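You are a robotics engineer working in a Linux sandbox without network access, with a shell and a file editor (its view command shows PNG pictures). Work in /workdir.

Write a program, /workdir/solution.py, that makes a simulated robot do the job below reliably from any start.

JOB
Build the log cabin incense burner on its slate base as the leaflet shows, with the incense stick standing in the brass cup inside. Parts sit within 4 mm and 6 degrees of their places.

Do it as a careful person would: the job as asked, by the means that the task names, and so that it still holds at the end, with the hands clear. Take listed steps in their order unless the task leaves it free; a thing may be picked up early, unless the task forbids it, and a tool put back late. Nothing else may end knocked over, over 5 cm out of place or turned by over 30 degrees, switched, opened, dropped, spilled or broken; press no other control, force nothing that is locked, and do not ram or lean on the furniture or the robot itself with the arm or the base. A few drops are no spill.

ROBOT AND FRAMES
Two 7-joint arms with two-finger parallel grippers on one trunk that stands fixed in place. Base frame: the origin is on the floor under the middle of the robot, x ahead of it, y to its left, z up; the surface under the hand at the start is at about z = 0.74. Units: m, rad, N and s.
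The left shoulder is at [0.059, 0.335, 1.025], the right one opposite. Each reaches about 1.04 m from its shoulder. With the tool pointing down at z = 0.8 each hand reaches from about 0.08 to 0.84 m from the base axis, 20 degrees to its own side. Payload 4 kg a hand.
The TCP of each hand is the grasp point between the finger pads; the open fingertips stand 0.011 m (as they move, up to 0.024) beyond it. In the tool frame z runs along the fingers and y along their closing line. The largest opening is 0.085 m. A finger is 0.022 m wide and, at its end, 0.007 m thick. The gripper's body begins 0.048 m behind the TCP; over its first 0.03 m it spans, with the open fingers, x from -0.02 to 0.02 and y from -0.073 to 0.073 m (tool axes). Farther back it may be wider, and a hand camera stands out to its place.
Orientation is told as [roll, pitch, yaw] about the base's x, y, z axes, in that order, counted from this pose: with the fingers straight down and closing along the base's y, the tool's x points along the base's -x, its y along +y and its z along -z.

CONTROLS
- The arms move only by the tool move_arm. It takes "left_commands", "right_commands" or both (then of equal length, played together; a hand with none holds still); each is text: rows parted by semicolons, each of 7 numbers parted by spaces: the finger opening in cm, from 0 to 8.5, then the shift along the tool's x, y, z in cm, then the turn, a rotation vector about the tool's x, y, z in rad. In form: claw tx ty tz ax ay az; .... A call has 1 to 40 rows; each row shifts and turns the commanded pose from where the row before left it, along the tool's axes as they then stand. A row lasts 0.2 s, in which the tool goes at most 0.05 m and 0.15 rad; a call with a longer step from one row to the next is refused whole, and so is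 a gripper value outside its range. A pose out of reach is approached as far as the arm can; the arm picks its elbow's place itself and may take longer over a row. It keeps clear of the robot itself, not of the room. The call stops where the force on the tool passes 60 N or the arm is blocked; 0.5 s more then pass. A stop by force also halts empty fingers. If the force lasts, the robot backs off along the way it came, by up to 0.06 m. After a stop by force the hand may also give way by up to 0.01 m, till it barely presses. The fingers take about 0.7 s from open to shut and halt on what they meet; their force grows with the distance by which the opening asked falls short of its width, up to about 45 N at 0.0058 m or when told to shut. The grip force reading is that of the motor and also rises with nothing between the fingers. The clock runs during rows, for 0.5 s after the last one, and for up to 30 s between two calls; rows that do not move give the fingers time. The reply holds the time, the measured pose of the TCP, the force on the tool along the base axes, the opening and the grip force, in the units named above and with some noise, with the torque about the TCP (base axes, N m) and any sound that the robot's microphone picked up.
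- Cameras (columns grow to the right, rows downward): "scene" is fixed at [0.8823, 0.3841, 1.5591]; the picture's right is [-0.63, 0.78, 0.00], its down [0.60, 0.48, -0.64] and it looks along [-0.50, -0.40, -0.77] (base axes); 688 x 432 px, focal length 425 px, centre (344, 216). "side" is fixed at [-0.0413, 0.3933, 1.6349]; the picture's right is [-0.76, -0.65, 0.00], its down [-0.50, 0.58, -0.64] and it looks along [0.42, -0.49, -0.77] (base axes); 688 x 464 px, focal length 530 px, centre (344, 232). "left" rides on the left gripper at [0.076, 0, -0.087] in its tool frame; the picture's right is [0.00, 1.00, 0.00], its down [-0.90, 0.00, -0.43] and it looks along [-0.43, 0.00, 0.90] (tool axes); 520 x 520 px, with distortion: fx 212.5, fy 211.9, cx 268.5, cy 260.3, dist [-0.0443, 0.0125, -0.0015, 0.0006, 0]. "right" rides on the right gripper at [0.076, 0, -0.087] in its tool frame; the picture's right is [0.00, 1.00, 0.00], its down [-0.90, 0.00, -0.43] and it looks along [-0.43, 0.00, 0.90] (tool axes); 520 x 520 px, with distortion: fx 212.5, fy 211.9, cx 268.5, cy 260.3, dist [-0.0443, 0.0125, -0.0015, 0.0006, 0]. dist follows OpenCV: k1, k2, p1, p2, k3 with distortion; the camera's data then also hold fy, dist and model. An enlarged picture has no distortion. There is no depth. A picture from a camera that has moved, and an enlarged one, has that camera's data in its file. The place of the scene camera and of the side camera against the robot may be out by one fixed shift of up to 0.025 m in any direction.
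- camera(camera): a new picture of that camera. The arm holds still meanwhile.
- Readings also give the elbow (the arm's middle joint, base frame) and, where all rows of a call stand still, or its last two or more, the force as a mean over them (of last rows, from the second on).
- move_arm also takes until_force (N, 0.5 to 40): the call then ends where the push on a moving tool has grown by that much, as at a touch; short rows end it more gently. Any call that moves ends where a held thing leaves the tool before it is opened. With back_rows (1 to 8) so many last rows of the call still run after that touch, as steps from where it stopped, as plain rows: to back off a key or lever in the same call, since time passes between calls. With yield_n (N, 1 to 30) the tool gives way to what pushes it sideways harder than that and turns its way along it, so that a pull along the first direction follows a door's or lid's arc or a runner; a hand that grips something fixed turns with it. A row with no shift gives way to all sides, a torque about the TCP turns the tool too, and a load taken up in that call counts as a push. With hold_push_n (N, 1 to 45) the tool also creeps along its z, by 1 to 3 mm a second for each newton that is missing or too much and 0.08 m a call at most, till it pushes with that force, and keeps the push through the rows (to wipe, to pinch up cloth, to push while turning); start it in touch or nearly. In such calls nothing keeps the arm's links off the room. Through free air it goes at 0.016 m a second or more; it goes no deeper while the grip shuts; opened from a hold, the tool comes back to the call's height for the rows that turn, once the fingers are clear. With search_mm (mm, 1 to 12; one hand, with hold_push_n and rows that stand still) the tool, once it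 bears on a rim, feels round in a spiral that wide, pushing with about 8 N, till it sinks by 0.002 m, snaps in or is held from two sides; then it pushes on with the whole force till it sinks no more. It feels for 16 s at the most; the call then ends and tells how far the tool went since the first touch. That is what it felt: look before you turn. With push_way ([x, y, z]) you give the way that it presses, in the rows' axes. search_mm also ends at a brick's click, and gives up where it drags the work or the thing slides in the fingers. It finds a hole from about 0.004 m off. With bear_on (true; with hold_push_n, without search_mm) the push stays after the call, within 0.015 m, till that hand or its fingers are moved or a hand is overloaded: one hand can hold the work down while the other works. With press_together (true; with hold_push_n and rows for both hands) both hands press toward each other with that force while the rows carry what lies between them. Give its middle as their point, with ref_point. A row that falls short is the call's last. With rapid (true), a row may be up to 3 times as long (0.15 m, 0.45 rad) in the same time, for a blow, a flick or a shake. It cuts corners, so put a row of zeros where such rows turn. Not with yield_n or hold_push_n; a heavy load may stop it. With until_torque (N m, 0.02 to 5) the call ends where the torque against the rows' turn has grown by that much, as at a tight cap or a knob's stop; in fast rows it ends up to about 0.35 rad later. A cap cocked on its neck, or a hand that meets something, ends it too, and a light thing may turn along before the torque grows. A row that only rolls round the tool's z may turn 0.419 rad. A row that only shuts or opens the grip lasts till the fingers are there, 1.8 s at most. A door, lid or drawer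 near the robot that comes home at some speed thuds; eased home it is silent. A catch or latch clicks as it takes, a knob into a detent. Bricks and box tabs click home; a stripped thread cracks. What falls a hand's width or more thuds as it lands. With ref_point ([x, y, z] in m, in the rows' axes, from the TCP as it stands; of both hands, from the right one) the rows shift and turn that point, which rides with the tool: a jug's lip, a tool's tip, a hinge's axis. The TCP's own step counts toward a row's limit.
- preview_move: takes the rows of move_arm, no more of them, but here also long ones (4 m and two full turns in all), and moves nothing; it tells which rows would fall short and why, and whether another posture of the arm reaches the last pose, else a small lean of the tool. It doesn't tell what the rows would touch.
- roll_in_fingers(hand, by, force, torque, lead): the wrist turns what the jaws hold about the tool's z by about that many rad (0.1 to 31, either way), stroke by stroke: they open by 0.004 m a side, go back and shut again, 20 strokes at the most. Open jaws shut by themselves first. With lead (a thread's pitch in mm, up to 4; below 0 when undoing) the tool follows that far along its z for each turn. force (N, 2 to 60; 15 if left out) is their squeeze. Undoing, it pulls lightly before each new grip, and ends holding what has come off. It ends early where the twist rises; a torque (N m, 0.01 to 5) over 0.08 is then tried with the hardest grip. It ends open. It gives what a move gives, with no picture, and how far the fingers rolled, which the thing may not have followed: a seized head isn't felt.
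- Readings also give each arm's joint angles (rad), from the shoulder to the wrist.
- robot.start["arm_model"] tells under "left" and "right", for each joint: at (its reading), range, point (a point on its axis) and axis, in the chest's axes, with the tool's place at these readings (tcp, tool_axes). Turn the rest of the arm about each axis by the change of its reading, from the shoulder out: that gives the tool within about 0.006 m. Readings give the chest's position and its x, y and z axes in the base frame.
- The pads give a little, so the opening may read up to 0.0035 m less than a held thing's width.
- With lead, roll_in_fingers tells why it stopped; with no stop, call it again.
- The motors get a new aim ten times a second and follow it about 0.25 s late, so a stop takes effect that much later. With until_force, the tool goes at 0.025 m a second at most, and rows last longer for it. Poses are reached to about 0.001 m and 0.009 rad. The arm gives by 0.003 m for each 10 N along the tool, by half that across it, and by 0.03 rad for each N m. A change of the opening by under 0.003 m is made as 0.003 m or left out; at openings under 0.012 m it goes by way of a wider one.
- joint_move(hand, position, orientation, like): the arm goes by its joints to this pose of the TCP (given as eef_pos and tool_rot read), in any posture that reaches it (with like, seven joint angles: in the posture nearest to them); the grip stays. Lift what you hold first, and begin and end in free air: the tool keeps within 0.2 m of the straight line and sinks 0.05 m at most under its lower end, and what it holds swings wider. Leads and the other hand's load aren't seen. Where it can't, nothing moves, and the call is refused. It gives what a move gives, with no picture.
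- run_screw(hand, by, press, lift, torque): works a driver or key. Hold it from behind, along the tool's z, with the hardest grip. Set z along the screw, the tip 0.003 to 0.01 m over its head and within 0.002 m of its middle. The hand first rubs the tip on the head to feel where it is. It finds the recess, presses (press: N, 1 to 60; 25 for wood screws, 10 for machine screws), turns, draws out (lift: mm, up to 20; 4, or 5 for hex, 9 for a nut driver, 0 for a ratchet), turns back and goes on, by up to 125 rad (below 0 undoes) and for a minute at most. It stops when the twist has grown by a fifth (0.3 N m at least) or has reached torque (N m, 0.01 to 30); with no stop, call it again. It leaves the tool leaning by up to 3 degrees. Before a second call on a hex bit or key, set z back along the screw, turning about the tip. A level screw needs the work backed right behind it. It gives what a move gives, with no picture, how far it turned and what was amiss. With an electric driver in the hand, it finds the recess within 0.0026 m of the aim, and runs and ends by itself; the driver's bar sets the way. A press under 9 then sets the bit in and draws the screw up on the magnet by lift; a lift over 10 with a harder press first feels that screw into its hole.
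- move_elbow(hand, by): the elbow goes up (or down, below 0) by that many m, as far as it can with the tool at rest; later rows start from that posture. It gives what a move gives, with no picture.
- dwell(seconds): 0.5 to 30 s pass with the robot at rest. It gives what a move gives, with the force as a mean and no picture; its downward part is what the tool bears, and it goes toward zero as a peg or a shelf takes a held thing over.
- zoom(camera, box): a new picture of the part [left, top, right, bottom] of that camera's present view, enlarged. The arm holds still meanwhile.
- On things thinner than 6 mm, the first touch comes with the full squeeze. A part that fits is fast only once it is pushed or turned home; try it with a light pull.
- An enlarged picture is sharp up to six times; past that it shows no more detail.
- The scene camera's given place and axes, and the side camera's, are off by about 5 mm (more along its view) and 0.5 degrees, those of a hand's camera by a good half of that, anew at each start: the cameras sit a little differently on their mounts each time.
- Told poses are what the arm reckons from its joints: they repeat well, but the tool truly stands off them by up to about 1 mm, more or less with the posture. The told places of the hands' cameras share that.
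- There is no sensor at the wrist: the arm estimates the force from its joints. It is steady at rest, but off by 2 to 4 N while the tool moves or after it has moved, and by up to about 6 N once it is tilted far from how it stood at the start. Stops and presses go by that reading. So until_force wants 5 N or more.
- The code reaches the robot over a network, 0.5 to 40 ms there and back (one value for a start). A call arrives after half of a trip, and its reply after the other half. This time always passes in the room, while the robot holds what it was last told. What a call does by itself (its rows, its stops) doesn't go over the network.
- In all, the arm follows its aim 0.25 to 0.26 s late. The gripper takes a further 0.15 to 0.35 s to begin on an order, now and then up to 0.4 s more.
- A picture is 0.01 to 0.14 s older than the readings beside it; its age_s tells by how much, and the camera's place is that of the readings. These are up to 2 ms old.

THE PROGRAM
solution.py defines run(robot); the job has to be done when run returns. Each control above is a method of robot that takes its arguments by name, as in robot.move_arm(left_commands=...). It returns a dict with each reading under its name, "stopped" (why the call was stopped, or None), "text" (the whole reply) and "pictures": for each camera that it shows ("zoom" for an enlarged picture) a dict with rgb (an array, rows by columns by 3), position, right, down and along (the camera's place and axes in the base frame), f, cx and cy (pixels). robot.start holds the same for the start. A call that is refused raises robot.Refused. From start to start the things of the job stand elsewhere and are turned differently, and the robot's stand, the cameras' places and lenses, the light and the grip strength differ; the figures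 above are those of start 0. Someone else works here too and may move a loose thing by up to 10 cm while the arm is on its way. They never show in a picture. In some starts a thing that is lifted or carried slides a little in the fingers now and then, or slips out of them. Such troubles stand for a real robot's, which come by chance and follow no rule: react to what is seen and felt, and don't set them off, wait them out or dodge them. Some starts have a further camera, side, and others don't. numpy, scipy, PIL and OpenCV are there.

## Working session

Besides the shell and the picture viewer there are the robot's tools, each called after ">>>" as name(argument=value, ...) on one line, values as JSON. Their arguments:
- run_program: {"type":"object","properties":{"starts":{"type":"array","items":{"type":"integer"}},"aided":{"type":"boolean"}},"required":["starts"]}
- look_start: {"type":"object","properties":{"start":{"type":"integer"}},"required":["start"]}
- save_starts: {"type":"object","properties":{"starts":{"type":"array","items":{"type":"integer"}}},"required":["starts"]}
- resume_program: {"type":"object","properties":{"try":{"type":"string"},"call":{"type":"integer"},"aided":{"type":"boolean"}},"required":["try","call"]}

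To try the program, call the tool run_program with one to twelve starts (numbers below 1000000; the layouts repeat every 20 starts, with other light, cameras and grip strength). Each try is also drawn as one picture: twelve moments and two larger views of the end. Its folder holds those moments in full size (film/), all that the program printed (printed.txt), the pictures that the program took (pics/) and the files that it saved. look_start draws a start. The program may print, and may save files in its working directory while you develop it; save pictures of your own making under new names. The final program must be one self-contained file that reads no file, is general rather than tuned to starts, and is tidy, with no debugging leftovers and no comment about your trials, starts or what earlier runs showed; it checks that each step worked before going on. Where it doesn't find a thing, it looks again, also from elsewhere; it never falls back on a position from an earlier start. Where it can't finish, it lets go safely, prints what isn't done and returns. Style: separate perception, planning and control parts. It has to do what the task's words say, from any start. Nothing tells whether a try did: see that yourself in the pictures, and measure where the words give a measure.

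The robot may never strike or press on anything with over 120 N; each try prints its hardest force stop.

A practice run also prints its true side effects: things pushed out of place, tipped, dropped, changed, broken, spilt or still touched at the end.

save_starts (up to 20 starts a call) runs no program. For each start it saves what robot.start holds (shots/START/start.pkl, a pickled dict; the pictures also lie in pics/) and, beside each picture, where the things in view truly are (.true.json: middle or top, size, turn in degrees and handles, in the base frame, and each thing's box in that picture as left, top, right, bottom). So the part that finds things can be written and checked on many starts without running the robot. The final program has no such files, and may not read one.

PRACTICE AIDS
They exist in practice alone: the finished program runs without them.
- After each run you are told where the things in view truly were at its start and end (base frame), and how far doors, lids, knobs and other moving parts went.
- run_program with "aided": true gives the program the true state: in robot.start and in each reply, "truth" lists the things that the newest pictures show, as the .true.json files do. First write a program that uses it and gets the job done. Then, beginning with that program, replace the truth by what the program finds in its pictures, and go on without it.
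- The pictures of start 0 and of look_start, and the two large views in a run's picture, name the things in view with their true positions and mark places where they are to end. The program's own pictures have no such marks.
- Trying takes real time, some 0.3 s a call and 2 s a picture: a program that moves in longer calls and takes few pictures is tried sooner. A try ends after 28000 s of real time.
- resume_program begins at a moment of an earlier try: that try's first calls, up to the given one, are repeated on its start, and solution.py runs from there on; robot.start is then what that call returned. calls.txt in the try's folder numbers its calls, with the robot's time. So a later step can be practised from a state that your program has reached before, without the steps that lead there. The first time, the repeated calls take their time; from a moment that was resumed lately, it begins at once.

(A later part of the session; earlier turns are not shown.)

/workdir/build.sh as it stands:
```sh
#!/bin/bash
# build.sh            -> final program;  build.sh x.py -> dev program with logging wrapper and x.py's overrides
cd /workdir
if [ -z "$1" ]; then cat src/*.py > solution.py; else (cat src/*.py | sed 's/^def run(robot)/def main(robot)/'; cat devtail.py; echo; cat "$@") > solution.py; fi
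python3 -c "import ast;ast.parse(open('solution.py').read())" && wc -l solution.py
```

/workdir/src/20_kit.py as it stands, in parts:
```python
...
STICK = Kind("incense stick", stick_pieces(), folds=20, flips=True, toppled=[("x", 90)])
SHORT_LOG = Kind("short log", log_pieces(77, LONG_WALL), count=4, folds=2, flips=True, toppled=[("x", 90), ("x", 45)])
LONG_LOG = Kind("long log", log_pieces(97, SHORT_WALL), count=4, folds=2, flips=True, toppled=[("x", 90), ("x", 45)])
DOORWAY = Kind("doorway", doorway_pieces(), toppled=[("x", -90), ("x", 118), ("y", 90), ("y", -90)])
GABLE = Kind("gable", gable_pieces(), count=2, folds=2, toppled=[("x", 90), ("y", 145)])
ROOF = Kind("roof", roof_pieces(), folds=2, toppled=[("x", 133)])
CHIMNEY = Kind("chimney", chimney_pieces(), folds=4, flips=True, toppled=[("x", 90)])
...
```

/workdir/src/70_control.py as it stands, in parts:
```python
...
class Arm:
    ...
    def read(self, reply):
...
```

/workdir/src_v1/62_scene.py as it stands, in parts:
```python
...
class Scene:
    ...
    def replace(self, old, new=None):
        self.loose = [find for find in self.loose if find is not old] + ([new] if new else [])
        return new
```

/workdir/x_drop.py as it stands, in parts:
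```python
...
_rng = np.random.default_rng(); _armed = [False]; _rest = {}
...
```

```bash
cd /workdir && cat src/75_lookout.py
```

```text
# ---------------------------------------------------------------------------
# Looking: keeps the scene up to date with the hands' cameras
# ---------------------------------------------------------------------------

SURVEY_HEIGHT, REVIEW_HEIGHT, CLOSE_HEIGHT = 0.43, 0.31, 0.24
REVIEW_REACH = 0.26
SURE, LIKELY, DOUBTFUL = 0.8, 0.55, 0.3
CABIN_DOUBT = np.array([0.01, 0.01, 0.0008, 0.002, 0.002, 0.1])
ASKEW = np.array([0.003, 0.003, 0.0012, 0.03, 0.03, 0.06])
LOOSE_IN_HAND = np.array([0.008, 0.0006, 0.008, 0.02, 0.2, 0.02])
SUNK_IN_HAND = np.array([0.001, 0.0004, 0.008, 0.006, 0.012, 0.01])
FAST_IN_HAND = np.array([0.001, 0.0004, 0.0007, 0.006, 0.012, 0.01])
SLIDES = [(x, 0, z, 0, a, 0) for x, z, a in ((0.014, 0, 0), (-0.014, 0, 0), (0, 0.01, 0), (0, 0, 0.2), (0, 0, -0.2))]
LOG_SLIPS = [(0.015, 0), (-0.015, 0), (0, np.pi / 4), (0, -np.pi / 4), (0, np.pi / 2)]


def fit_with_retries(picture, kind, guess, others, frame, doubt, reaches, steps):
    """Fits a part; unless that is convincing, also from guesses moved by these steps in `frame`."""
    best = fit_shape([picture], kind.shape, guess, others, frame, doubt, reaches)
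    for step in steps if best.score < 0.87 else ():
        moved = frame @ nudged(np.eye(4), np.array(step, float)) @ inverse(frame) @ guess
        fit = fit_shape([picture], kind.shape, moved, others, frame, doubt, reaches)
        if fit.score > best.score + 0.08:
            best = fit
    return best


class Lookout:
    def __init__(self, crew, scene):
        self.crew, self.scene = crew, scene

    def view(self, arm, spot, height, twist=0.0, lean=0.0, points=None):
        """A picture from over a spot, or from as near to there as the hand gets."""
        arm.opening = WIDE_OPEN
        try:
            self.crew.travel(arm, view_pose(arm, spot, height, twist, lean))
        except Trouble:
            arm.back_off(settle=2)
        return arm.look(points, 0.025)

    def calibrate(self, arm):
        """Finds the base, and from several views of it the error of the camera's mount."""
        twist = np.sign(arm.twist)
        for x, y in ((0.45, 0.08), (0.55, -0.02), (0.45, 0.25), (0.45, 0.08)):
            first = self.view(arm, (x, y * arm.sign), SURVEY_HEIGHT, 1.8 * twist)
            arm.eye.white, arm.eye.error = table_colour(first), np.zeros(6)
            for base in search([first], Volume([first], WORK_AREA), [BASE]):
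                self.scene.base = base.pose
                corners = apply(base.pose, BASE.hull.points)
                close = [self.view(arm, base.pose[:2, 3], CLOSE_HEIGHT, share * twist, lean, corners)
                         for share, lean in ((1.9, 0.0), (-1.5, 0.0), (0.0, 0.3))]
                fit = fit_shape([first, *close], BASE.shape, base.pose, eye=arm.eye, reaches=(14, 7, 3, 1.5, 1.2))
                if fit.score > SURE:
                    self.scene.base = fit.pose
                    return first
        raise Stuck("the slate base was not found")

    def survey(self):
        """Finds the table's edges and all that stands on it."""
        scene, pictures = self.scene, []
        for arm in self.crew.arms:
            self.crew.use(arm)
            pictures.append(self.calibrate(arm))
            pictures += [self.view(arm, (x, y * arm.sign), SURVEY_HEIGHT, lean=lean)
                         for x, y, lean in ((0.68, 0.1, 0.25), (0.68, 0.4, 0.2), (0.44, 0.42, 0.0))]
        leaflet = search(pictures, Volume(pictures, WORK_AREA), [LEAFLET], scene.finds())
        scene.table = Volume(pictures, WORK_AREA, leaflet).table_outline()
        for arm in self.crew.arms:
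            arm.eye.table = scene.table
        scene.loose = leaflet + search(pictures, Volume(pictures, WORK_AREA, leaflet), PARTS, scene.finds() + leaflet)

    def look_over(self, spot=None):
        """Looks closely round a spot, and then all over the table as long as a part is missing."""
        spots = [np.array(p) for p in itertools.product((0.38, 0.62), (0, 0.26, -0.26, 0.5, -0.5))]
        if spot is not None:
            self.review(spot)
            spots.sort(key=lambda other: np.linalg.norm(other - spot))
        for other in spots:
            if self.scene.missing():
                self.review(other)

    def review(self, spot):
        """Makes sure of everything near a spot, from four sides."""
        scene, arm = self.scene, self.crew.arm_for(spot)
        out = unit(spot - arm.reach.shoulder[:2])
        pictures = [self.view(arm, spot + ahead * out + aside * out[::-1] * [-1, 1], REVIEW_HEIGHT)
                    for ahead, aside in ((-0.04, 0.0), (0.05, 0.12), (0.14, 0.0), (0.05, -0.12))]
        area = np.array([spot - REVIEW_REACH, spot + REVIEW_REACH])

        def near(T):
            return np.linalg.norm(T[:2, 3] - spot) < REVIEW_REACH - 0.04

        doubted = []
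        if near(scene.base):
            self.find_cabin(pictures, area)
            for slot in scene.exposed():
                scene.built.remove(slot)
                doubted.append(Find(slot.kind, scene.base @ slot.place, rest=None))
        doubted += [find for find in scene.loose if find.kind in PARTS and near(find.pose)]
        for find in doubted:
            scene.remove(find)
        believed, moved = scene.finds() + doubted, []
        for find in doubted:
            if unmoved(pictures, find, [other for other in believed if other is not find]):
                scene.add(find)
            else:
                moved.append(find)
        for kind in scene.missing():
            while kind in scene.missing():
                guesses = search_stray(pictures, kind, scene.finds(), area)
                if not guesses or guesses[0].score < DOUBTFUL or not self.inspect(guesses[0], LIKELY):
                    break
        for find in moved:
            if find.kind in scene.missing() and not any(clash(find, other) for other in scene.finds()):
                self.inspect(find, 0.4)

    def find_cabin(self, pictures, area):
        scene = self.scene

        def fitted(guess):
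            return fit_shape(best_views(pictures, BASE, guess, 4), scene.cabin(), guess, reaches=(10, 4, 2))

        fit = fitted(scene.base)
        if fit.score < LIKELY:
            fit = max([fit, *map(fitted, Volume(pictures, area).matches(BASE, 8))], key=lambda fit: fit.score)
        if fit.score > DOUBTFUL:
            scene.base = fit.pose

    def inspect(self, guess, least):
        """Looks for a part from close by and from three sides, and notes it if it shows this well."""
        scene, kind = self.scene, guess.kind
        spot = apply(guess.pose, kind.solid.middle)[:2]
        arm, corners = self.crew.arm_for(spot), apply(guess.pose, kind.hull.points)
        bearing = np.arctan2(*(spot - arm.reach.shoulder[:2])[::-1])
        twist = wrap(2 * (bearing - np.arctan2(guess.pose[1, 0], guess.pose[0, 0]))) / 2 if kind in LOGS else 0.0
        ahead, aside = turn((bearing - twist) * UP)[:2, :2].T
        pictures = [self.view(arm, spot + 0.04 * ahead + shift * aside, CLOSE_HEIGHT, twist, points=corners)
                    for shift in (0.15, 0.0, -0.15)]
        area = spot + np.array([[-1], [1]]) * (kind.solid.radius + 0.04)
        guesses = [guess, *search_stray(pictures, kind, scene.finds(), area)[:3]]
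        find = explain(pictures, kind, [guess.pose for guess in guesses], scene.finds(), scene.places(kind))
        if find.score > least:
            scene.add(find)
        return find.score > least

    def sight(self, arm, part, others):
        """A part as the arm's camera sees it now; None if it does not lie about as believed."""
        kind = part.kind
        picture = arm.look(apply(part.pose, kind.hull.points), 0.02)
        frame = pose(apply(part.pose, kind.solid.middle))
        axis = part.pose[:3, 0]
        steps = [np.r_[shift * axis, roll * axis] for shift, roll in LOG_SLIPS] if kind in LOGS else ()
        fit = fit_with_retries(picture, kind, part.pose, solids(others), frame,
                               ASKEW if part.rest is None else ON_TABLE, (7, 3, 1.2), steps)
        seen = part._replace(pose=fit.pose)
        same = angle(fit.pose, part.pose) < 0.5 and length_credit([picture], seen, others)
        return seen if same and fit.score > min(0.6, 0.75 * part.score) else None

    def sight_load(self, arm):
        """Sees where the part sits in the hand: as before, sunk a little, or moved anyhow between the
        pads, whichever is the least change that fits. Tells whether it was made out."""
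        kind, others = arm.load.kind, solids(self.scene.finds() + self.crew.other(arm).finds()[:1])
        picture = arm.look(apply(arm.tool @ arm.load.held, kind.hull.points), 0.015)
        tool = arm.tool
        believed = tool @ arm.load.held
        down = unit(tool[2, 1] * tool[:3, 1] - UP)
        frame = pose(tool[:3, 3], np.c_[np.cross(tool[:3, 1], down), tool[:3, 1], down])
        fits = [fit_shape([picture], kind.shape, believed, others, frame, FAST_IN_HAND, (2.5, 1.2)),
                fit_shape([picture], kind.shape, believed, others, frame, SUNK_IN_HAND, (8, 3, 1.2)),
                fit_with_retries(picture, kind, believed, others, frame, LOOSE_IN_HAND, (8, 3, 1.2), SLIDES)]
        fit = fits[np.argmax([fit.score - penalty for fit, penalty in zip(fits, (0.0, 0.02, 0.05))])]
        if fit.score > DOUBTFUL:
            arm.load = arm.load._replace(held=inverse(tool) @ fit.pose)
        return fit.score > DOUBTFUL

    def sight_cabin(self, arm, others=()):
        """Sees where the cabin stands, as far as it shows; gives the picture."""
        scene = self.scene
        picture = arm.look(apply(scene.base, BASE.hull.points), 0.03)
        load = [(arm.load.kind.solid, arm.tool @ arm.load.held)] if arm.load else []
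        fit = fit_shape([picture], scene.cabin(), scene.base, [*solids(scene.loose), *load, *others],
                        doubt=CABIN_DOUBT, reaches=(6, 2.5, 1.2))
        if fit.seen > 40 and fit.score < 0.45:
            raise Trouble("the cabin is not where it was", scene.base[:3, 3])
        if fit.score > LIKELY and fit.doubt[:2].max() < 0.5 * MM:
            scene.base = fit.pose
        return picture

    def sits(self, picture, slot):
        """Whether a built part shows in its slot; one that is hidden passes."""
        kind, place = slot.kind, self.scene.base @ slot.place
        others = [find for find in self.scene.finds() if find.kind is not kind or distance(find.pose, place) > MM]
        if refit([picture], kind, place, others, SEAT_PLAY, (2,)).seen < 10:
            return True
        best = explain([picture], kind, [place], others, [place])
        return best.score > 0.45 and kind.mismatch(best.pose, place) < SEATED
```

```bash
cd /workdir && cat src/80_job.py; cat x_trace.py x_drop.py
```

```text
# ---------------------------------------------------------------------------
# The job
# ---------------------------------------------------------------------------

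TOUCH = 8.0
MOST_SETBACKS = 22


class Builder:
    def __init__(self, robot):
        self.scene = Scene()
        self.crew = Crew(robot, self.scene)
        self.lookout = Lookout(self.crew, self.scene)

    def pick(self, plan):
        """Takes a part, looking at it twice on the way down; gives the arm."""
        scene, arm, part, grip = self.scene, self.crew.use(plan.arm), plan.part, plan.grip
        arm.opening = plan.opening
        self.crew.travel(arm, backed(part.pose @ grip.take, 0.06))
        others = scene.finds([part]) + self.crew.other(arm).finds()[:1]

        def sight(believed):
            seen = self.lookout.sight(arm, believed, others)
            if seen is None:
                scene.remove(plan.part)
                raise Trouble(f"the {believed.kind.name} is not where it was", believed.pose[:3, 3])
            return seen

        part = sight(part)
        top = apply(part.pose, part.kind.hull.points)[:, 2].max() - TABLE_TOP
        rise = top + 0.008 - lowest(hand_solid(round(plan.opening / MM)), part.pose @ grip.take)
        arm.go([backed(part.pose @ grip.take, rise)], settle=2)
        take = sight(part).pose @ grip.take
        scene.remove(plan.part)
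        arm.go([backed(take, rise - 0.004), take], until_force=TOUCH)
        arm.grasp(grip.load)
        if not self.lookout.sight_load(arm):
            arm.release()
            arm.setbacks.append(take)
            raise Trouble(f"the {part.kind.name} does not sit in the fingers as it should", take[:3, 3])
        return arm

    def aim(self, arm, slots):
        """Looks at the load and the cabin, and plans how to bring them together."""
        if not self.lookout.sight_load(arm):
            arm.send([np.zeros(6)])
            raise Trouble(f"the {arm.load.kind.name} has shifted in the fingers", arm.tool[:3, 3])
        self.lookout.sight_cabin(arm)
        return self.seat_for(arm, slots)

    def seat_for(self, arm, slots):
        seat = plan_seat(self.scene, arm, arm.load, slots, self.scene.cloud(), GRAZING)
        if np.isinf(seat.cost):
            raise Trouble(f"the {arm.load.kind.name} cannot be put in as it is held", arm.tool[:3, 3])
        return seat

    def put_in(self, arm, slots):
        """Brings the load to one of the slots, lets it down and checks that it sits."""
        scene, kind = self.scene, arm.load.kind

        def tool_at(offset):
            return scene.base @ shifted(seat.place, offset) @ inverse(arm.load.held)

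        seat = self.seat_for(arm, slots)
        slot = seat.slot
        self.crew.travel(arm, tool_at(slot.entry + 0.02 * UP))
        seat = self.aim(arm, [slot])
        arm.go([tool_at(slot.entry + 0.01 * UP), tool_at(slot.entry)], settle=2)
        for push in (TOUCH, TOUCH, 1.6 * TOUCH):
            seat = self.aim(arm, [slot])
            home = tool_at(-0.0005 * UP)
            arm.move([tool_at((slot.entry[2] - 0.003) * UP), home], until_force=push, settle=1)
            if distance(arm.tool, home) < 0.0035:
                break
            arm.go([backed(arm.tool, 0.004), tool_at(slot.entry)], settle=2)
        else:
            arm.setbacks.append(home)
            raise Trouble(f"the {kind.name} does not go into its place", home[:3, 3])
        arm.release()
        arm.back_off(settle=2)
        picture = self.lookout.sight_cabin(arm, [(kind.solid, scene.base @ slot.place)])
        scene.built.append(slot)
        if not self.lookout.sits(picture, slot):
            raise Trouble(f"the {kind.name} may not sit right", home[:3, 3])

    def put_down(self, arm):
        """Sets the load down on a free place of the table; gives how it should lie there."""
        kind = self.crew.use(arm).load.kind
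        landing = plan_landing(self.scene, arm, arm.load)
        if landing is None:
            raise Stuck(f"there is no place to put the {kind.name} down")
        self.crew.travel(arm, landing.pose @ inverse(arm.load.held))
        sure = self.lookout.sight_load(arm)
        down = landing.pose @ inverse(arm.load.held)
        arm.go([shifted(down, (0.012 if sure else 0.04) * UP)])
        arm.move([shifted(down, -0.002 * UP)], until_force=6.0)
        arm.release()
        arm.back_off()
        return landing

    def hand_over(self, giver):
        """Lets the other hand take the load from its top; gives the arm that holds it then."""
        taker, kind = self.crew.other(giver), giver.load.kind
        plan = plan_handover(giver, taker, giver.load, self.scene.cloud())
        if np.isinf(plan.cost):
            return giver
        self.crew.travel(giver, plan.pose @ inverse(giver.load.held), settle=0)
        giver.go([plan.pose @ inverse(giver.load.held)], settle=2)
        if not self.lookout.sight_load(giver):
            return giver
        part = Find(kind, giver.tool @ giver.load.held, rest=None)
        self.pick(Pick(taker, part, plan.grip, plan.grip.load.width + GRASP_ROOM, plan.cost))
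        giver.release()
        giver.back_off()
        return taker

    def fetch(self, parts, slots):
        """Moves one of the parts straight into one of the slots; tells whether there was a way."""
        scene, cloud = self.scene, self.scene.cloud(parts)
        plan = plan_pick(scene, self.crew.arms, parts, upright_grips(slots[0].kind),
                         lambda arm, load: plan_seat(scene, arm, load, slots, cloud).cost)
        if plan is None:
            return False
        if plan.part.kind is ROOF:
            self.look_before_roofing(plan, slots[0])
        self.put_in(self.pick(plan), slots)
        return True

    def look_before_roofing(self, plan, slot):
        """The roof will hide the cabin, so that is measured beforehand, from the same pose."""
        scene, arm = self.scene, self.crew.use(plan.arm)
        seat = plan_seat(scene, arm, plan.grip.load, [slot], scene.cloud([plan.part]))
        arm.opening = WIDE_OPEN
        self.crew.travel(arm, scene.base @ shifted(seat.place, 0.03 * UP) @ inverse(plan.grip.load.held))
        self.lookout.sight_cabin(arm)

    def rearrange(self, parts):
        """Sets one of the parts upright on a free place or, failing that, in another way than it lies."""
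        scene, arms = self.scene, self.crew.arms
        kind, cloud = parts[0].kind, scene.cloud(parts)

        def in_one_go(arm, load):
            return lie_cost(load, [0])

        def by_both_hands(arm, load):
            return plan_handover(arm, self.crew.other(arm), load, cloud).cost

        def anyhow(arm, load):
            return lie_cost(load, range(1, len(kind.rests)))

        for way, grips in ((in_one_go, any_grips), (by_both_hands, giving_grips), (anyhow, any_grips)):
            plan = plan_pick(scene, arms, parts, grips(kind), way)
            if plan:
                arm = self.pick(plan)
                landing = self.put_down(self.hand_over(arm) if way is by_both_hands else arm)
                if not self.lookout.inspect(landing, LIKELY):
                    raise Trouble(f"the {kind.name} does not lie where it was put", landing.pose[:3, 3])
                return
        raise Stuck(f"there is no way to take the {kind.name}")

    def advance(self, slots):
        """Takes the next step towards filling the slots; gives a spot that needs a new look, if any."""
        scene, kind = self.scene, slots[0].kind
        if not scene.loose_of(kind):
            self.lookout.look_over()
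        parts = scene.in_the_way()[:1] or scene.loose_of(kind)
        if not parts:
            raise Stuck(f"the {kind.name} was not found")
        if parts[0].kind is not kind or not self.fetch(parts, slots):
            return self.rearrange(parts)
        last_chance = all(slot.kind is ROOF for slot in scene.open_slots())
        return scene.base[:2, 3] if last_chance else None

    def take_stock(self, spot):
        """Frees the hands and looks at what may have changed round a spot."""
        for arm in sorted(self.crew.arms, key=lambda arm: arm.load is not None):
            if arm.load:
                self.lookout.inspect(self.put_down(arm), LIKELY)
            elif not arm.parked:
                arm.back_off()
        self.lookout.look_over(spot)

    def build(self):
        self.lookout.survey()
        self.lookout.look_over()
        spot = None
        for _ in range(len(SLOTS) + MOST_SETBACKS):
            try:
                if spot is not None:
                    self.take_stock(spot)
                slots = self.scene.open_slots()
                if not slots:
                    return
                spot = self.advance(slots)
            except Trouble as trouble:
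                print(f"{trouble}; looking again")
                spot = trouble.spot
        raise Stuck("too much has gone wrong")

    def finish(self):
        """Sets down what is still held, and takes the hands clear."""
        for arm in self.crew.arms:
            with contextlib.suppress(Trouble, Stuck):
                if arm.load:
                    self.put_down(arm)
            with contextlib.suppress(Trouble):
                if arm.load:
                    arm.move([shifted(arm.tool, (TABLE_TOP - arm.tool[2, 3]) * UP)], until_force=6.0)
                    arm.release()
                    arm.back_off()
            with contextlib.suppress(Trouble):
                if not arm.parked:
                    self.crew.park(arm)


def run(robot):
    builder = Builder(robot)
    try:
        builder.build()
    except (Stuck, Trouble) as reason:
        print(f"stopped: {reason}")
    builder.finish()
    left = [slot.kind.name for slot in SLOTS if slot not in builder.scene.built]
    print(f"not done: {', '.join(left)}" if left else "the cabin is built")
import traceback
TRACE = open('trace.txt', 'w')
def say(*a): TRACE.write('%6.1f #%d ' % (LOG.now, len(LOG.log) - 1) + ' '.join(str(x) for x in a) + '\n'); TRACE.flush()
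def v(a, k=1000, n=1): return '[' + ' '.join('%.*f' % (n, x * k) for x in np.ravel(a)) + ']'
KN = {id(k.solid): k.name for k in (BASE, LEAFLET, *PARTS)}
def fs(f): return 'none' if f is None else '%s %.2f %s r%s%s;' % (f.kind.name, f.score, v(apply(f.pose, f.kind.solid.middle), n=0), f.rest, '' if f.rest == 0 else ' up' + v(f.pose[2, :3], 1, 2))
QUIET = 0
def traced(owner, name, before=None, after=None, quiet=False):
    old = owner[name] if isinstance(owner, dict) else getattr(owner, name)
    def new(*a, **k):
        global QUIET
        if before: before(*a, **k)
        QUIET += quiet; t = time.process_time()
        try: r = old(*a, **k)
        finally: QUIET -= quiet
        if after: after(r, time.process_time() - t, *a, **k)
        return r
    if isinstance(owner, dict): owner[name] = new
    else: setattr(owner, name, new)
G = globals()
def _fit(f, dt, pictures, shape, guess, others=(), frame=None, doubt=None, reaches=None, eye=None):
    if QUIET or 'step' in sys._getframe(2).f_locals and f.score < 0.8 or reaches == (2,): return
    F = (pose() if frame is None else frame)[:3, :3]; c = shape[0][0].middle
    say('   fit', sys._getframe(2).f_code.co_name[:12], KN.get(id(shape[0][0])), 's%.2f n%.0f' % (f.score, f.seen), 'd', v(F.T @ (apply(f.pose, c) - apply(guess, c))), v(F.T @ turn_vector(f.pose[:3, :3] @ guess[:3, :3].T), 57.3), *(['eye', v(eye.error)] if eye else []))
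import sys
traced(G, 'fit_shape', after=_fit)
traced(G, 'search', quiet=True, after=lambda r, dt, *a, **k: say('search %.0fs' % dt, *map(fs, r)))
traced(G, 'search_stray', quiet=True, after=lambda r, dt, p, kind, *a: say('   stray %.0fs' % dt, kind.name, '->', fs(r[0] if r else None)))
def _unmoved(r, dt, p, find, others): r or say('   MOVED', fs(find))
traced(G, 'unmoved', quiet=True, after=_unmoved)
def nearest(kind, T):
    c = apply(T, kind.solid.middle); ts = [t for t in LOG.truth or [] if t['name'].split()[-1] == kind.name.split()[-1]]
    t = min(ts, key=lambda t: np.linalg.norm(np.array(t['centre']) - c), default=None)
    return t and '%s %s y%s t%s' % (t['name'].split()[0], v(t['centre'], n=0), t.get('yaw'), t.get('tilt'))
traced(Lookout, 'inspect', after=lambda r, dt, s, g, least: say('INSPECT %.0fs' % dt, r, fs(LAST[0]), 'TRUE', nearest(g.kind, LAST[0].pose)))
LAST = [None]
traced(Builder, 'hand_over', before=lambda s, g: say('HANDOVER from', g.side), after=lambda r, dt, s, g: say('handed to', r.side, v(r.tool[:3, 3], n=0), v(r.tool[:3, 2], 1, 2)))
traced(G, 'explain', quiet=True, after=lambda r, dt, *a: (LAST.__setitem__(0, r), QUIET or say('   explain', fs(r))))
MOST_SETBACKS = 9
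traced(G, 'plan_pick', after=lambda p, dt, sc, arms, parts, grips, on: say('PICK %.0fs' % dt, *((p.arm.side, fs(p.part), 'of %d' % len(grips), 'z', v((p.part.pose @ p.grip.take)[:3, 2], 1, 2), 'open %.0f cost %.1f' % (p.opening * 1000, p.cost)) if p else ['none', len(grips)])))
traced(G, 'plan_landing', after=lambda r, dt, *a: say('LANDING %.0fs' % dt, fs(r)))
def truths(spot): return ['%s %s y%s t%s' % (t['name'].split()[0] + t['name'].split()[-1], v(t['centre'], n=0), t.get('yaw'), t.get('tilt')) for t in LOG.truth or [] if np.hypot(*(np.array(t['centre'][:2]) - spot)) < 0.25 and (t.get('tilt') or t['name'] == WATCH)]
WATCH = None
traced(Lookout, 'review', before=lambda s, spot: say('REVIEW', v(spot, n=0)), after=lambda r, dt, s, spot: say('reviewed %.0fs' % dt, 'built', len(s.scene.built), 'missing', [k.name for k in s.scene.missing()], *[fs(f) for f in s.scene.loose if f.rest != 0]))
def _move(ok, dt, self, path, *a, **k):
    if not ok or 'until_force' in k or distance(self.tool, path[-1]) > 0.004:
        say('  move', self.side, ok, (self.stopped or '')[:90], 'left', v(path[-1][:3, 3] - self.tool[:3, 3]), '%.1fdeg' % np.degrees(angle(self.tool, path[-1])), 'F', v(self.force, 1), 'gap %.1f sq %.0f' % (self.gap * 1000, self.squeeze))
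traced(Arm, 'move', after=_move)
GRASPED = [0, 0]
def _grasp(r, dt, self, load): GRASPED[:] = LOG.now, GRASPED[1] + 1; say('  grasp #%d gap %.1f sq %.0f' % (GRASPED[1], self.gap * 1000, self.squeeze))
traced(Arm, 'grasp', after=_grasp)
def _trouble(self, what, spot):
    last = LOG.log[-1][2]
    say('TROUBLE', what, v(spot, n=0), '%.1fs after grasp' % (LOG.now - GRASPED[0]), [l[:70] for l in last.get('text', '').split('\n') if 'stop' in l or 'sound' in l or 'hear' in l])
traced(Trouble, '__init__', before=_trouble)
_main = main
def main(robot):
    try: _main(robot)
    except Exception: say(traceback.format_exc()); print(traceback.format_exc()[-400:])
# dev only: lets go of parts during the lift, to practise the recovery
MOST_SETBACKS = 30
DROPS = {SHORT_LOG: 2, LONG_LOG: 2, STICK: 1, DOORWAY: 1, GABLE: 0, ROOF: 0, CHIMNEY: 1}
DROP_ROWS = (3, 8)
_rng = np.random.default_rng(); _armed = [False]; _rest = {}
def _pick_before(self, plan): _armed[0] = plan.part.rest == 0 and DROPS[plan.part.kind] > 0 and _rest.get(plan.part.kind, 0) <= 0
traced(Builder, 'pick', before=_pick_before)
def _put(r, dt, self, arm, slots): _rest[slots[0].kind] = 0
traced(Builder, 'put_in', after=_put)
_send = Arm.send
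def send(self, rows, **options):
    if self.load and _armed[0] and len(rows) > 5:
        _armed[0] = False; kind = self.load.kind; DROPS[kind] -= 1; _rest[kind] = 1
        k = min(int(_rng.integers(*DROP_ROWS)), len(rows) - 3); shut = self.opening
        text = self.text(rows[:k]); self.opening = self.load.width + 0.012
        text += ';' + self.text(rows[k:k + 3] + [np.zeros(6)]); self.opening = shut
        self.read(self.robot.move_arm(**{f"{self.side}_commands": text}))
        say('DROP', kind.name, 'row', k, 'at', v(self.tool[:3, 3], n=0))
        rows = [np.zeros(6)]
    return _send(self, rows, **options)
Arm.send = send
```

```bash
cd /workdir && cat mock.py mock_events.py devtail.py t35.py
```

```text
"""python3 mock.py LAYOUT [events]  - runs solution.py against a kinematic stand-in (dev only)."""
import sys,os,pickle,glob,json,time
os.makedirs('/workdir/mockrun',exist_ok=True); os.chdir('/workdir/mockrun')
exec(open('/workdir/solution.py').read())
TN={'slate base':BASE,'incense stick':STICK,'short notched log':SHORT_LOG,'long notched log':LONG_LOG,'cabin gable':GABLE,'cabin doorway':DOORWAY,'cabin roof':ROOF,'stone chimney':CHIMNEY,'log cabin leaflet':LEAFLET}
PAINT=np.array([[0,0,0],[-.75,.35,-.2],[-.5,-.085,.155],[-.8,-.46,-.14],[-.8,.77,0],[-.8,.03,-.42],[-.1,.01,.06],[-.4,.2,-.95],[-2.1,.02,0]])
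class Mock:
    class Refused(Exception): pass
    def __init__(s,i,hook=None):
        s.start=pickle.load(open(f'/workdir/shots/{i}/start.pkl','rb')); seen={}
        for f in sorted(glob.glob(f'/workdir/shots/{i}/pics/*.true.json')):
            for t in json.load(open(f))['things']: seen[(t['name'],tuple(t['centre']))]=t
        s.things=[[TN[t['name']],pose(t['centre'])@about('z',t['yaw'])@pose(-TN[t['name']].solid.middle)] for t in seen.values() if t['name'] in TN]
        for t in s.things: t[1][2,3]=0.74-t[0].solid.low[2]
        s.base=[t for t in s.things if t[0] is BASE][0]
        if not any(t[0] is LEAFLET for t in s.things): s.things.append([LEAFLET,pose((s.base[1][0,3]+.29,0,.74))@about('z',-90)])
        s.x0=min(apply(t[1],t[0].hull.points)[:,0].min() for t in s.things)-0.01
        s.a={k:Arm(s,k) for k in('left','right')}; s.held={k:None for k in s.a}; s.t=0; s.rng=np.random.default_rng(i); s.hook=hook; s.grasps=0; s.since=0
        s.err={k:nudged(np.eye(4),s.rng.normal(0,1,6)*[.002,.002,.003,.003,.003,.003]) for k in s.a}
    def reply(s,stopped=None):
        r=dict(stopped=stopped,text='',time_s=s.t,pictures={})
        for k,a in s.a.items():
            r.update({k+'_eef_pos':a.tool[:3,3].tolist(),k+'_tool_rot':Rotation.from_matrix(a.tool[:3,:3]@FINGERS_DOWN).as_euler('xyz').tolist(),k+'_finger_gap':a.gap,k+'_grasp_force':40. if s.held[k] else 0.,k+'_ft_force':[0,0,0],k+'_wrist_torque':[0,0,0],k+'_joint angles':[0]*6+[a.twist*a.reach.twist_sign]})
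        return r
    def settle(s,th):
        k,T=th
        for step in STEPS:
            for g in step:
                for S in k.symmetries:
                    Q=s.base[1]@g.place@S
                    if g.kind is k and distance(Q@pose(k.solid.middle),T@pose(k.solid.middle))<0.004 and (angle(Q,T)<0.06 or (k is STICK and abs(T[2,2])>.99)):
                        print('placed %s err %.1f %.1f'%(k.name,distance(Q@pose(k.solid.middle),T@pose(k.solid.middle))*1000,np.degrees(angle(Q,T)))); th[1]=Q; return
        faces=k.hull.pieces[0].planes[:,:3] if k not in(SHORT_LOG,LONG_LOG) else np.array([[0,1,0],[0,-1,0],[0,0,1],[0,0,-1.]])
        n=T[:3,:3]@faces[np.argmin(faces@T[2,:3])]; ax=np.cross(n,-UP); c=apply(T,k.solid.middle)
        R=turn(unit(ax)*np.arctan2(np.linalg.norm(ax),-n[2]))@T[:3,:3]; T=pose(c-R@k.solid.middle,R); q=apply(inverse(s.base[1]),c); th[1]=shifted(T,(0.016*(abs(q[0])<.115 and -.112<q[1]<.085)-lowest(k.solid,T))*UP); print('let go of',k.name,np.round(c,3),'up',np.round(R[2],2))
    def move_arm(s,left_commands=None,right_commands=None,until_force=None,**kw):
        side='left' if left_commands else 'right'; a=s.a[side]; rows=np.array([r.split() for r in (left_commands or right_commands).split(';')],float); assert len(rows)<=40
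        for r in rows:
            assert np.linalg.norm(r[1:4])<=5.0 and np.linalg.norm(r[4:])<=0.15 and 0<=r[0]<=8.5,r
            T=a.tool@pose(r[1:4]/100,turn(r[4:])); span,bend,tw=a.reach.posture(T); tw=a.twist+wrap(tw-a.twist); s.t+=0.2
            if span>0.733 or span<0.25 or abs(tw)>3.4: print('OUT OF REACH',side,span,tw); break
            a.tool,a.twist=T,tw; h=s.held[side]
            if h: h[0][1]=T@h[1]
            if h and r[0]/100>a.gap+0.001: s.held[side]=None; s.settle(h[0])
            if not s.held[side]:
                old,a.gap=a.gap,r[0]/100
                for th in s.things if a.gap<old else []:
                    p=apply(inverse(T)@th[1],th[0].skin); p=p[(np.abs(p[:,0])<.011)&(np.abs(p[:,1])<old/2+.002)&(p[:,2]<.022)&(p[:,2]>-.012)]
                    if len(p) and np.ptp(p[:,1])>a.gap:
                        a.gap=np.ptp(p[:,1]); H=shifted(inverse(T)@th[1],[0,-(p[:,1].max()+p[:,1].min())/2,0]); k=np.abs(H[1,:3]).argmax(); n=H[:3,k]*np.sign(H[1,k])
                        if th[0] is not STICK: H=pose((0,0,.015))@pose(rotation=turn(np.cross(n,[0,1,0])))@pose((0,0,-.015))@H
                        s.held[side]=[th,H]; s.grasps+=1; s.since=0; break
            s.since+=1; hand=hand_solid(round(a.gap*1000))
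            for th in s.things:
                if not(s.held[side] and th is s.held[side][0]) and distance(th[1],T)<.4:
                    cloud=apply(th[1],th[0].skin)
                    if room(hand,T,cloud)<-.0015: print('HAND HITS',th[0].name,'t',round(s.t,1))
                    if s.held[side] and room(s.held[side][0][0].solid,s.held[side][0][1],cloud)<-.003 and not until_force and np.any(r[1:]): print('LOAD HITS',th[0].name,'t',round(s.t,1))
            if s.hook and s.hook(s,side): s.t+=.5; return s.reply('the held thing left the tool')
        s.t+=0.5; return s.reply()
    def dwell(s,seconds): s.t+=seconds; return s.reply()
    def zoom(s,camera,box):
        a=s.a[camera]; told=a.tool@a.eye.mount; C=told@s.err[camera]; z=520/(box[2]-box[0]); f=212.5*z; c=(np.array([268.5,260.3])-box[:2])*z; assert min(box)>=0 and max(box)<=520,box
        N=260; u,v=np.meshgrid((np.arange(N)+.5)*520/N,(np.arange(N)+.5)*520/N); rays=unit(np.c_[(u.ravel()-c[0])/f,(v.ravel()-c[1])/f,np.ones(N*N)])@C[:3,:3].T
        d,n,m,w=cast_all([(t[0].solid,t[1]) for t in s.things]+[(hand_solid(round(a.gap*1000),False),a.tool)],C[:3,3],rays)
        X=C[:3,3]+rays*((0.74-C[2,3])/np.minimum(rays[:,2],-1e-3))[:,None]; m[(w<0)&((X[:,0]<s.x0)|(X[:,0]>s.x0+.72)|(np.abs(X[:,1])>.66))]=WOOD
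        l,r,b=PAINT[m].T; l=l+np.where(w<0,0,0.3*(n@[.3,.4,.86]-.86))
        rgb=(np.exp(np.c_[r,0*r,b]+(l-(r+b)/3)[:,None])*np.array([206,192,166])-6).reshape(N,N,3).astype(np.float32)
        rgb=cv2.GaussianBlur(cv2.resize(rgb,(520,520)),(0,0),.8)+s.rng.normal(0,1.2,(520,520,3))
        return dict(stopped=None,text='',pictures={'zoom':dict(rgb=rgb.clip(0,255).astype(np.uint8),position=told[:3,3],right=told[:3,0],down=told[:3,1],along=told[:3,2],f=f,cx=c[0],cy=c[1])})
if __name__=='__main__':
    hook=None
    if len(sys.argv)>2: exec(open('/workdir/mock_events.py').read()); hook=eval(sys.argv[2])
    run(Mock(int(sys.argv[1]),hook))
def drop(n, rows, spin=(0,0,0), shift=(0,0,0), stay=False):
    """At grasp n, after so many rows, the part falls, turned by spin (in its own frame) and moved by shift."""
    def hook(s, side):
        h=s.held[side]
        if h and s.grasps==n and s.since==rows:
            th=h[0]; s.held[side]=None; s.a[side].gap-=0.006; c=th[0].solid.middle
            th[1]=shifted(th[1]@pose(c)@pose(rotation=turn(np.radians(spin)))@pose(-c),np.array(shift)*MM)
            if not stay: s.settle(th)
            return True
    return hook
def slide(n, rows, step):
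    def hook(s, side):
        h=s.held[side]
        if h and s.grasps==n and s.since==rows: h[1]=pose((0,0,.012))@nudged(np.eye(4),np.array(step,float))@pose((0,0,-.012))@h[1]
    return hook
def many(*hooks): return lambda s,side: any([h(s,side) for h in hooks])


# ---- development wrapper ----
import pickle, time, json
class Logged:
    def __init__(self, robot):
        self._r = robot; self.Refused = robot.Refused; self.start = robot.start; self.log = []; self.truth = robot.start.get('truth')
        self.add('start', {}, robot.start); self.t0 = time.time(); self.now = 0
    def add(self, name, kw, r):
        c = dict(r); c['pictures'] = {k: {**p, 'rgb': cv2.imencode('.png', np.asarray(p['rgb']), [cv2.IMWRITE_PNG_COMPRESSION, 1])[1]} for k, p in r.get('pictures', {}).items()}
        self.log.append((name, kw, c))
        if r.get('truth') is not None: self.truth = r['truth']
        self.now = r.get('time_s', getattr(self, 'now', 0))
    def __getattr__(self, name):
        def call(**kw):
            r = getattr(self._r, name)(**kw); self.add(name, kw, r); return r
        return call
def run(robot):
    global LOG
    LOG = Logged(robot)
    try: main(LOG)
    finally:
        pickle.dump(LOG.log, open('log.pkl', 'wb')); print('END t=%.0f real=%.0f cpu=%.0f calls=%d' % (LOG.now, time.time() - LOG.t0, time.process_time(), len(LOG.log) - 1))
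from dev import *
class R: start=pickle.load(open('shots/6/start.pkl','rb'))
arms=[Arm(R,'right'),Arm(R,'left')]; sc=Scene(); T=true_finds(all_true(6)); sc.base=[t for t in T if t.kind is BASE][0].pose; sc.loose=[t for t in T if t.kind in(ROOF,LEAFLET)]; sc.table=np.array([[.22,-.6],[.93,.69]])
for kind,rest in ((SHORT_LOG,1),(SHORT_LOG,2),(LONG_LOG,1),(LONG_LOG,2),(GABLE,1),(GABLE,2),(DOORWAY,1),(DOORWAY,2),(DOORWAY,3),(CHIMNEY,1),(STICK,1),(ROOF,1)):
  for x,y,yaw in((.4,.3,20),(.35,-.4,100)):
    part=Find(kind,pose((x,y,.74))@about('z',yaw)@kind.rests[rest],1,rest); cloud=sc.cloud(); t=time.time()
    p=plan_pick(sc,arms,[part],any_grips(kind),lambda a,l:lie_cost(l,[0])); msg='one go %.1f'%p.cost if p else ''
    if not p:
        p=plan_pick(sc,arms,[part],giving_grips(kind),lambda a,l:plan_handover(a,arms[a is arms[0]],l,cloud).cost)
        if p:
            h=plan_handover(p.arm,arms[p.arm is arms[0]],p.grip.load,cloud); A=h.pose@inverse(p.grip.load.held); B=h.pose@h.grip.take
            msg='handover %.1f %s giver at %s z%s taker at %s z%s meet %s'%(p.cost,p.arm.side,np.round(inverse(p.grip.load.held)[:3,3]*1000),np.round(A[:3,2],2),np.round(h.grip.take[:3,3]*1000),np.round(B[:3,2],2),np.round(h.pose[:3,3],2))
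    print(kind.name,rest,'%.0fs'%(time.time()-t),msg,flush=True)
```

```bash
cd /workdir && export OMP_NUM_THREADS=1 && ./build.sh x_trace.py && (time timeout 560 python3 mock.py 3 > /tmp/mock3.txt 2>&1; tail -30 /tmp/mock3.txt; grep -v "   fit \|   explain\|search \|   stray" mockrun/trace.txt | cut -c1-200 | tail -20)
```

```text
2114 solution.py
placed incense stick err 0.3 72.9
placed short log err 0.9 0.5
placed short log err 0.8 0.4
placed long log err 1.0 0.3
placed long log err 1.1 0.8
placed short log err 1.0 0.3
placed short log err 0.8 0.3
placed long log err 0.9 0.5
placed long log err 0.8 0.5
placed doorway err 0.3 0.4
placed gable err 0.1 0.3
placed gable err 0.7 0.9
placed roof err 0.4 0.1
placed chimney err 0.6 0.0
the cabin is built
END t=313 real=119 cpu=121 calls=292
 214.4 #202 PICK 0s left gable 0.91 [678 229 770] r0; of 84 z [0.00 0.00 -1.00] open 40 cost 0.1
 219.1 #207   move left True  left [0.0 0.0 -0.0] 0.0deg F [0.0 0.0 0.0] gap 40.0 sq 0
 219.8 #208   grasp #11 gap 26.0 sq 40
 227.1 #216   move left True  left [-0.0 -0.0 0.0] 0.0deg F [0.0 0.0 0.0] gap 26.0 sq 40
 229.3 #219 PICK 0s left gable 0.91 [806 252 771] r0; of 84 z [0.10 -0.20 -0.97] open 44 cost 3.6
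 234.4 #224   move left True  left [0.0 -0.0 0.0] 0.0deg F [0.0 0.0 0.0] gap 44.4 sq 0
 235.1 #225   grasp #12 gap 28.8 sq 40
 244.8 #233   move left True  left [-0.0 -0.0 -0.0] 0.0deg F [0.0 0.0 0.0] gap 28.8 sq 40
 248.1 #237 REVIEW [563 -87]
 261.2 #246 reviewed 2s built 12 missing []
 261.2 #246 PICK 0s right roof 0.97 [640 -340 786] r0; of 12 z [-0.00 -0.00 -1.00] open 46 cost 0.4
 271.6 #253   move right True  left [0.0 -0.0 0.0] 0.0deg F [0.0 0.0 0.0] gap 46.0 sq 0
 272.3 #254   grasp #13 gap 32.0 sq 40
 280.4 #262   move right True  left [-0.0 0.0 0.0] 0.0deg F [0.0 0.0 0.0] gap 32.0 sq 40
 282.6 #265 PICK 0s right chimney 0.71 [481 79 757] r0; of 48 z [-0.00 0.00 -1.00] open 46 cost 0.4
 290.9 #270   move right True  left [-0.0 0.0 0.0] 0.0deg F [0.0 0.0 0.0] gap 46.0 sq 0
 291.6 #271   grasp #14 gap 32.0 sq 40
 299.1 #279   move right True  left [0.0 -0.0 -0.0] 0.0deg F [0.0 0.0 0.0] gap 32.0 sq 40
 302.4 #283 REVIEW [563 -87]
 310.2 #291 reviewed 2s built 14 missing []
real	2m0.620s
user	1m42.760s
sys	0m18.701s
```

```bash
cd /workdir && python3 - <<'E'
s=open('x_drop.py').read()
s=s.replace("DROPS = {SHORT_LOG: 2, LONG_LOG: 2, STICK: 1, DOORWAY: 1, GABLE: 0, ROOF: 0, CHIMNEY: 1}\nDROP_ROWS = (3, 8)\n_rng = np.random.default_rng(); ",
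"_rng = np.random.default_rng()\nDROPS = {SHORT_LOG: 2, LONG_LOG: 1, STICK: int(_rng.random() < .5), DOORWAY: int(_rng.random() < .6), GABLE: 1, ROOF: int(_rng.random() < .5), CHIMNEY: int(_rng.random() < .6)}\nDROP_ROWS = (3, 12)\n")
open('x_drop.py','w').write(s)
E
head -8 x_drop.py; ./build.sh x_trace.py x_drop.py
```

```text
# dev only: lets go of parts during the lift, to practise the recovery
MOST_SETBACKS = 30
_rng = np.random.default_rng()
DROPS = {SHORT_LOG: 2, LONG_LOG: 1, STICK: int(_rng.random() < .5), DOORWAY: int(_rng.random() < .6), GABLE: 1, ROOF: int(_rng.random() < .5), CHIMNEY: int(_rng.random() < .6)}
DROP_ROWS = (3, 12)
_armed = [False]; _rest = {}
def _pick_before(self, plan): _armed[0] = plan.part.rest == 0 and DROPS[plan.part.kind] > 0 and _rest.get(plan.part.kind, 0) <= 0
traced(Builder, 'pick', before=_pick_before)
2136 solution.py
```

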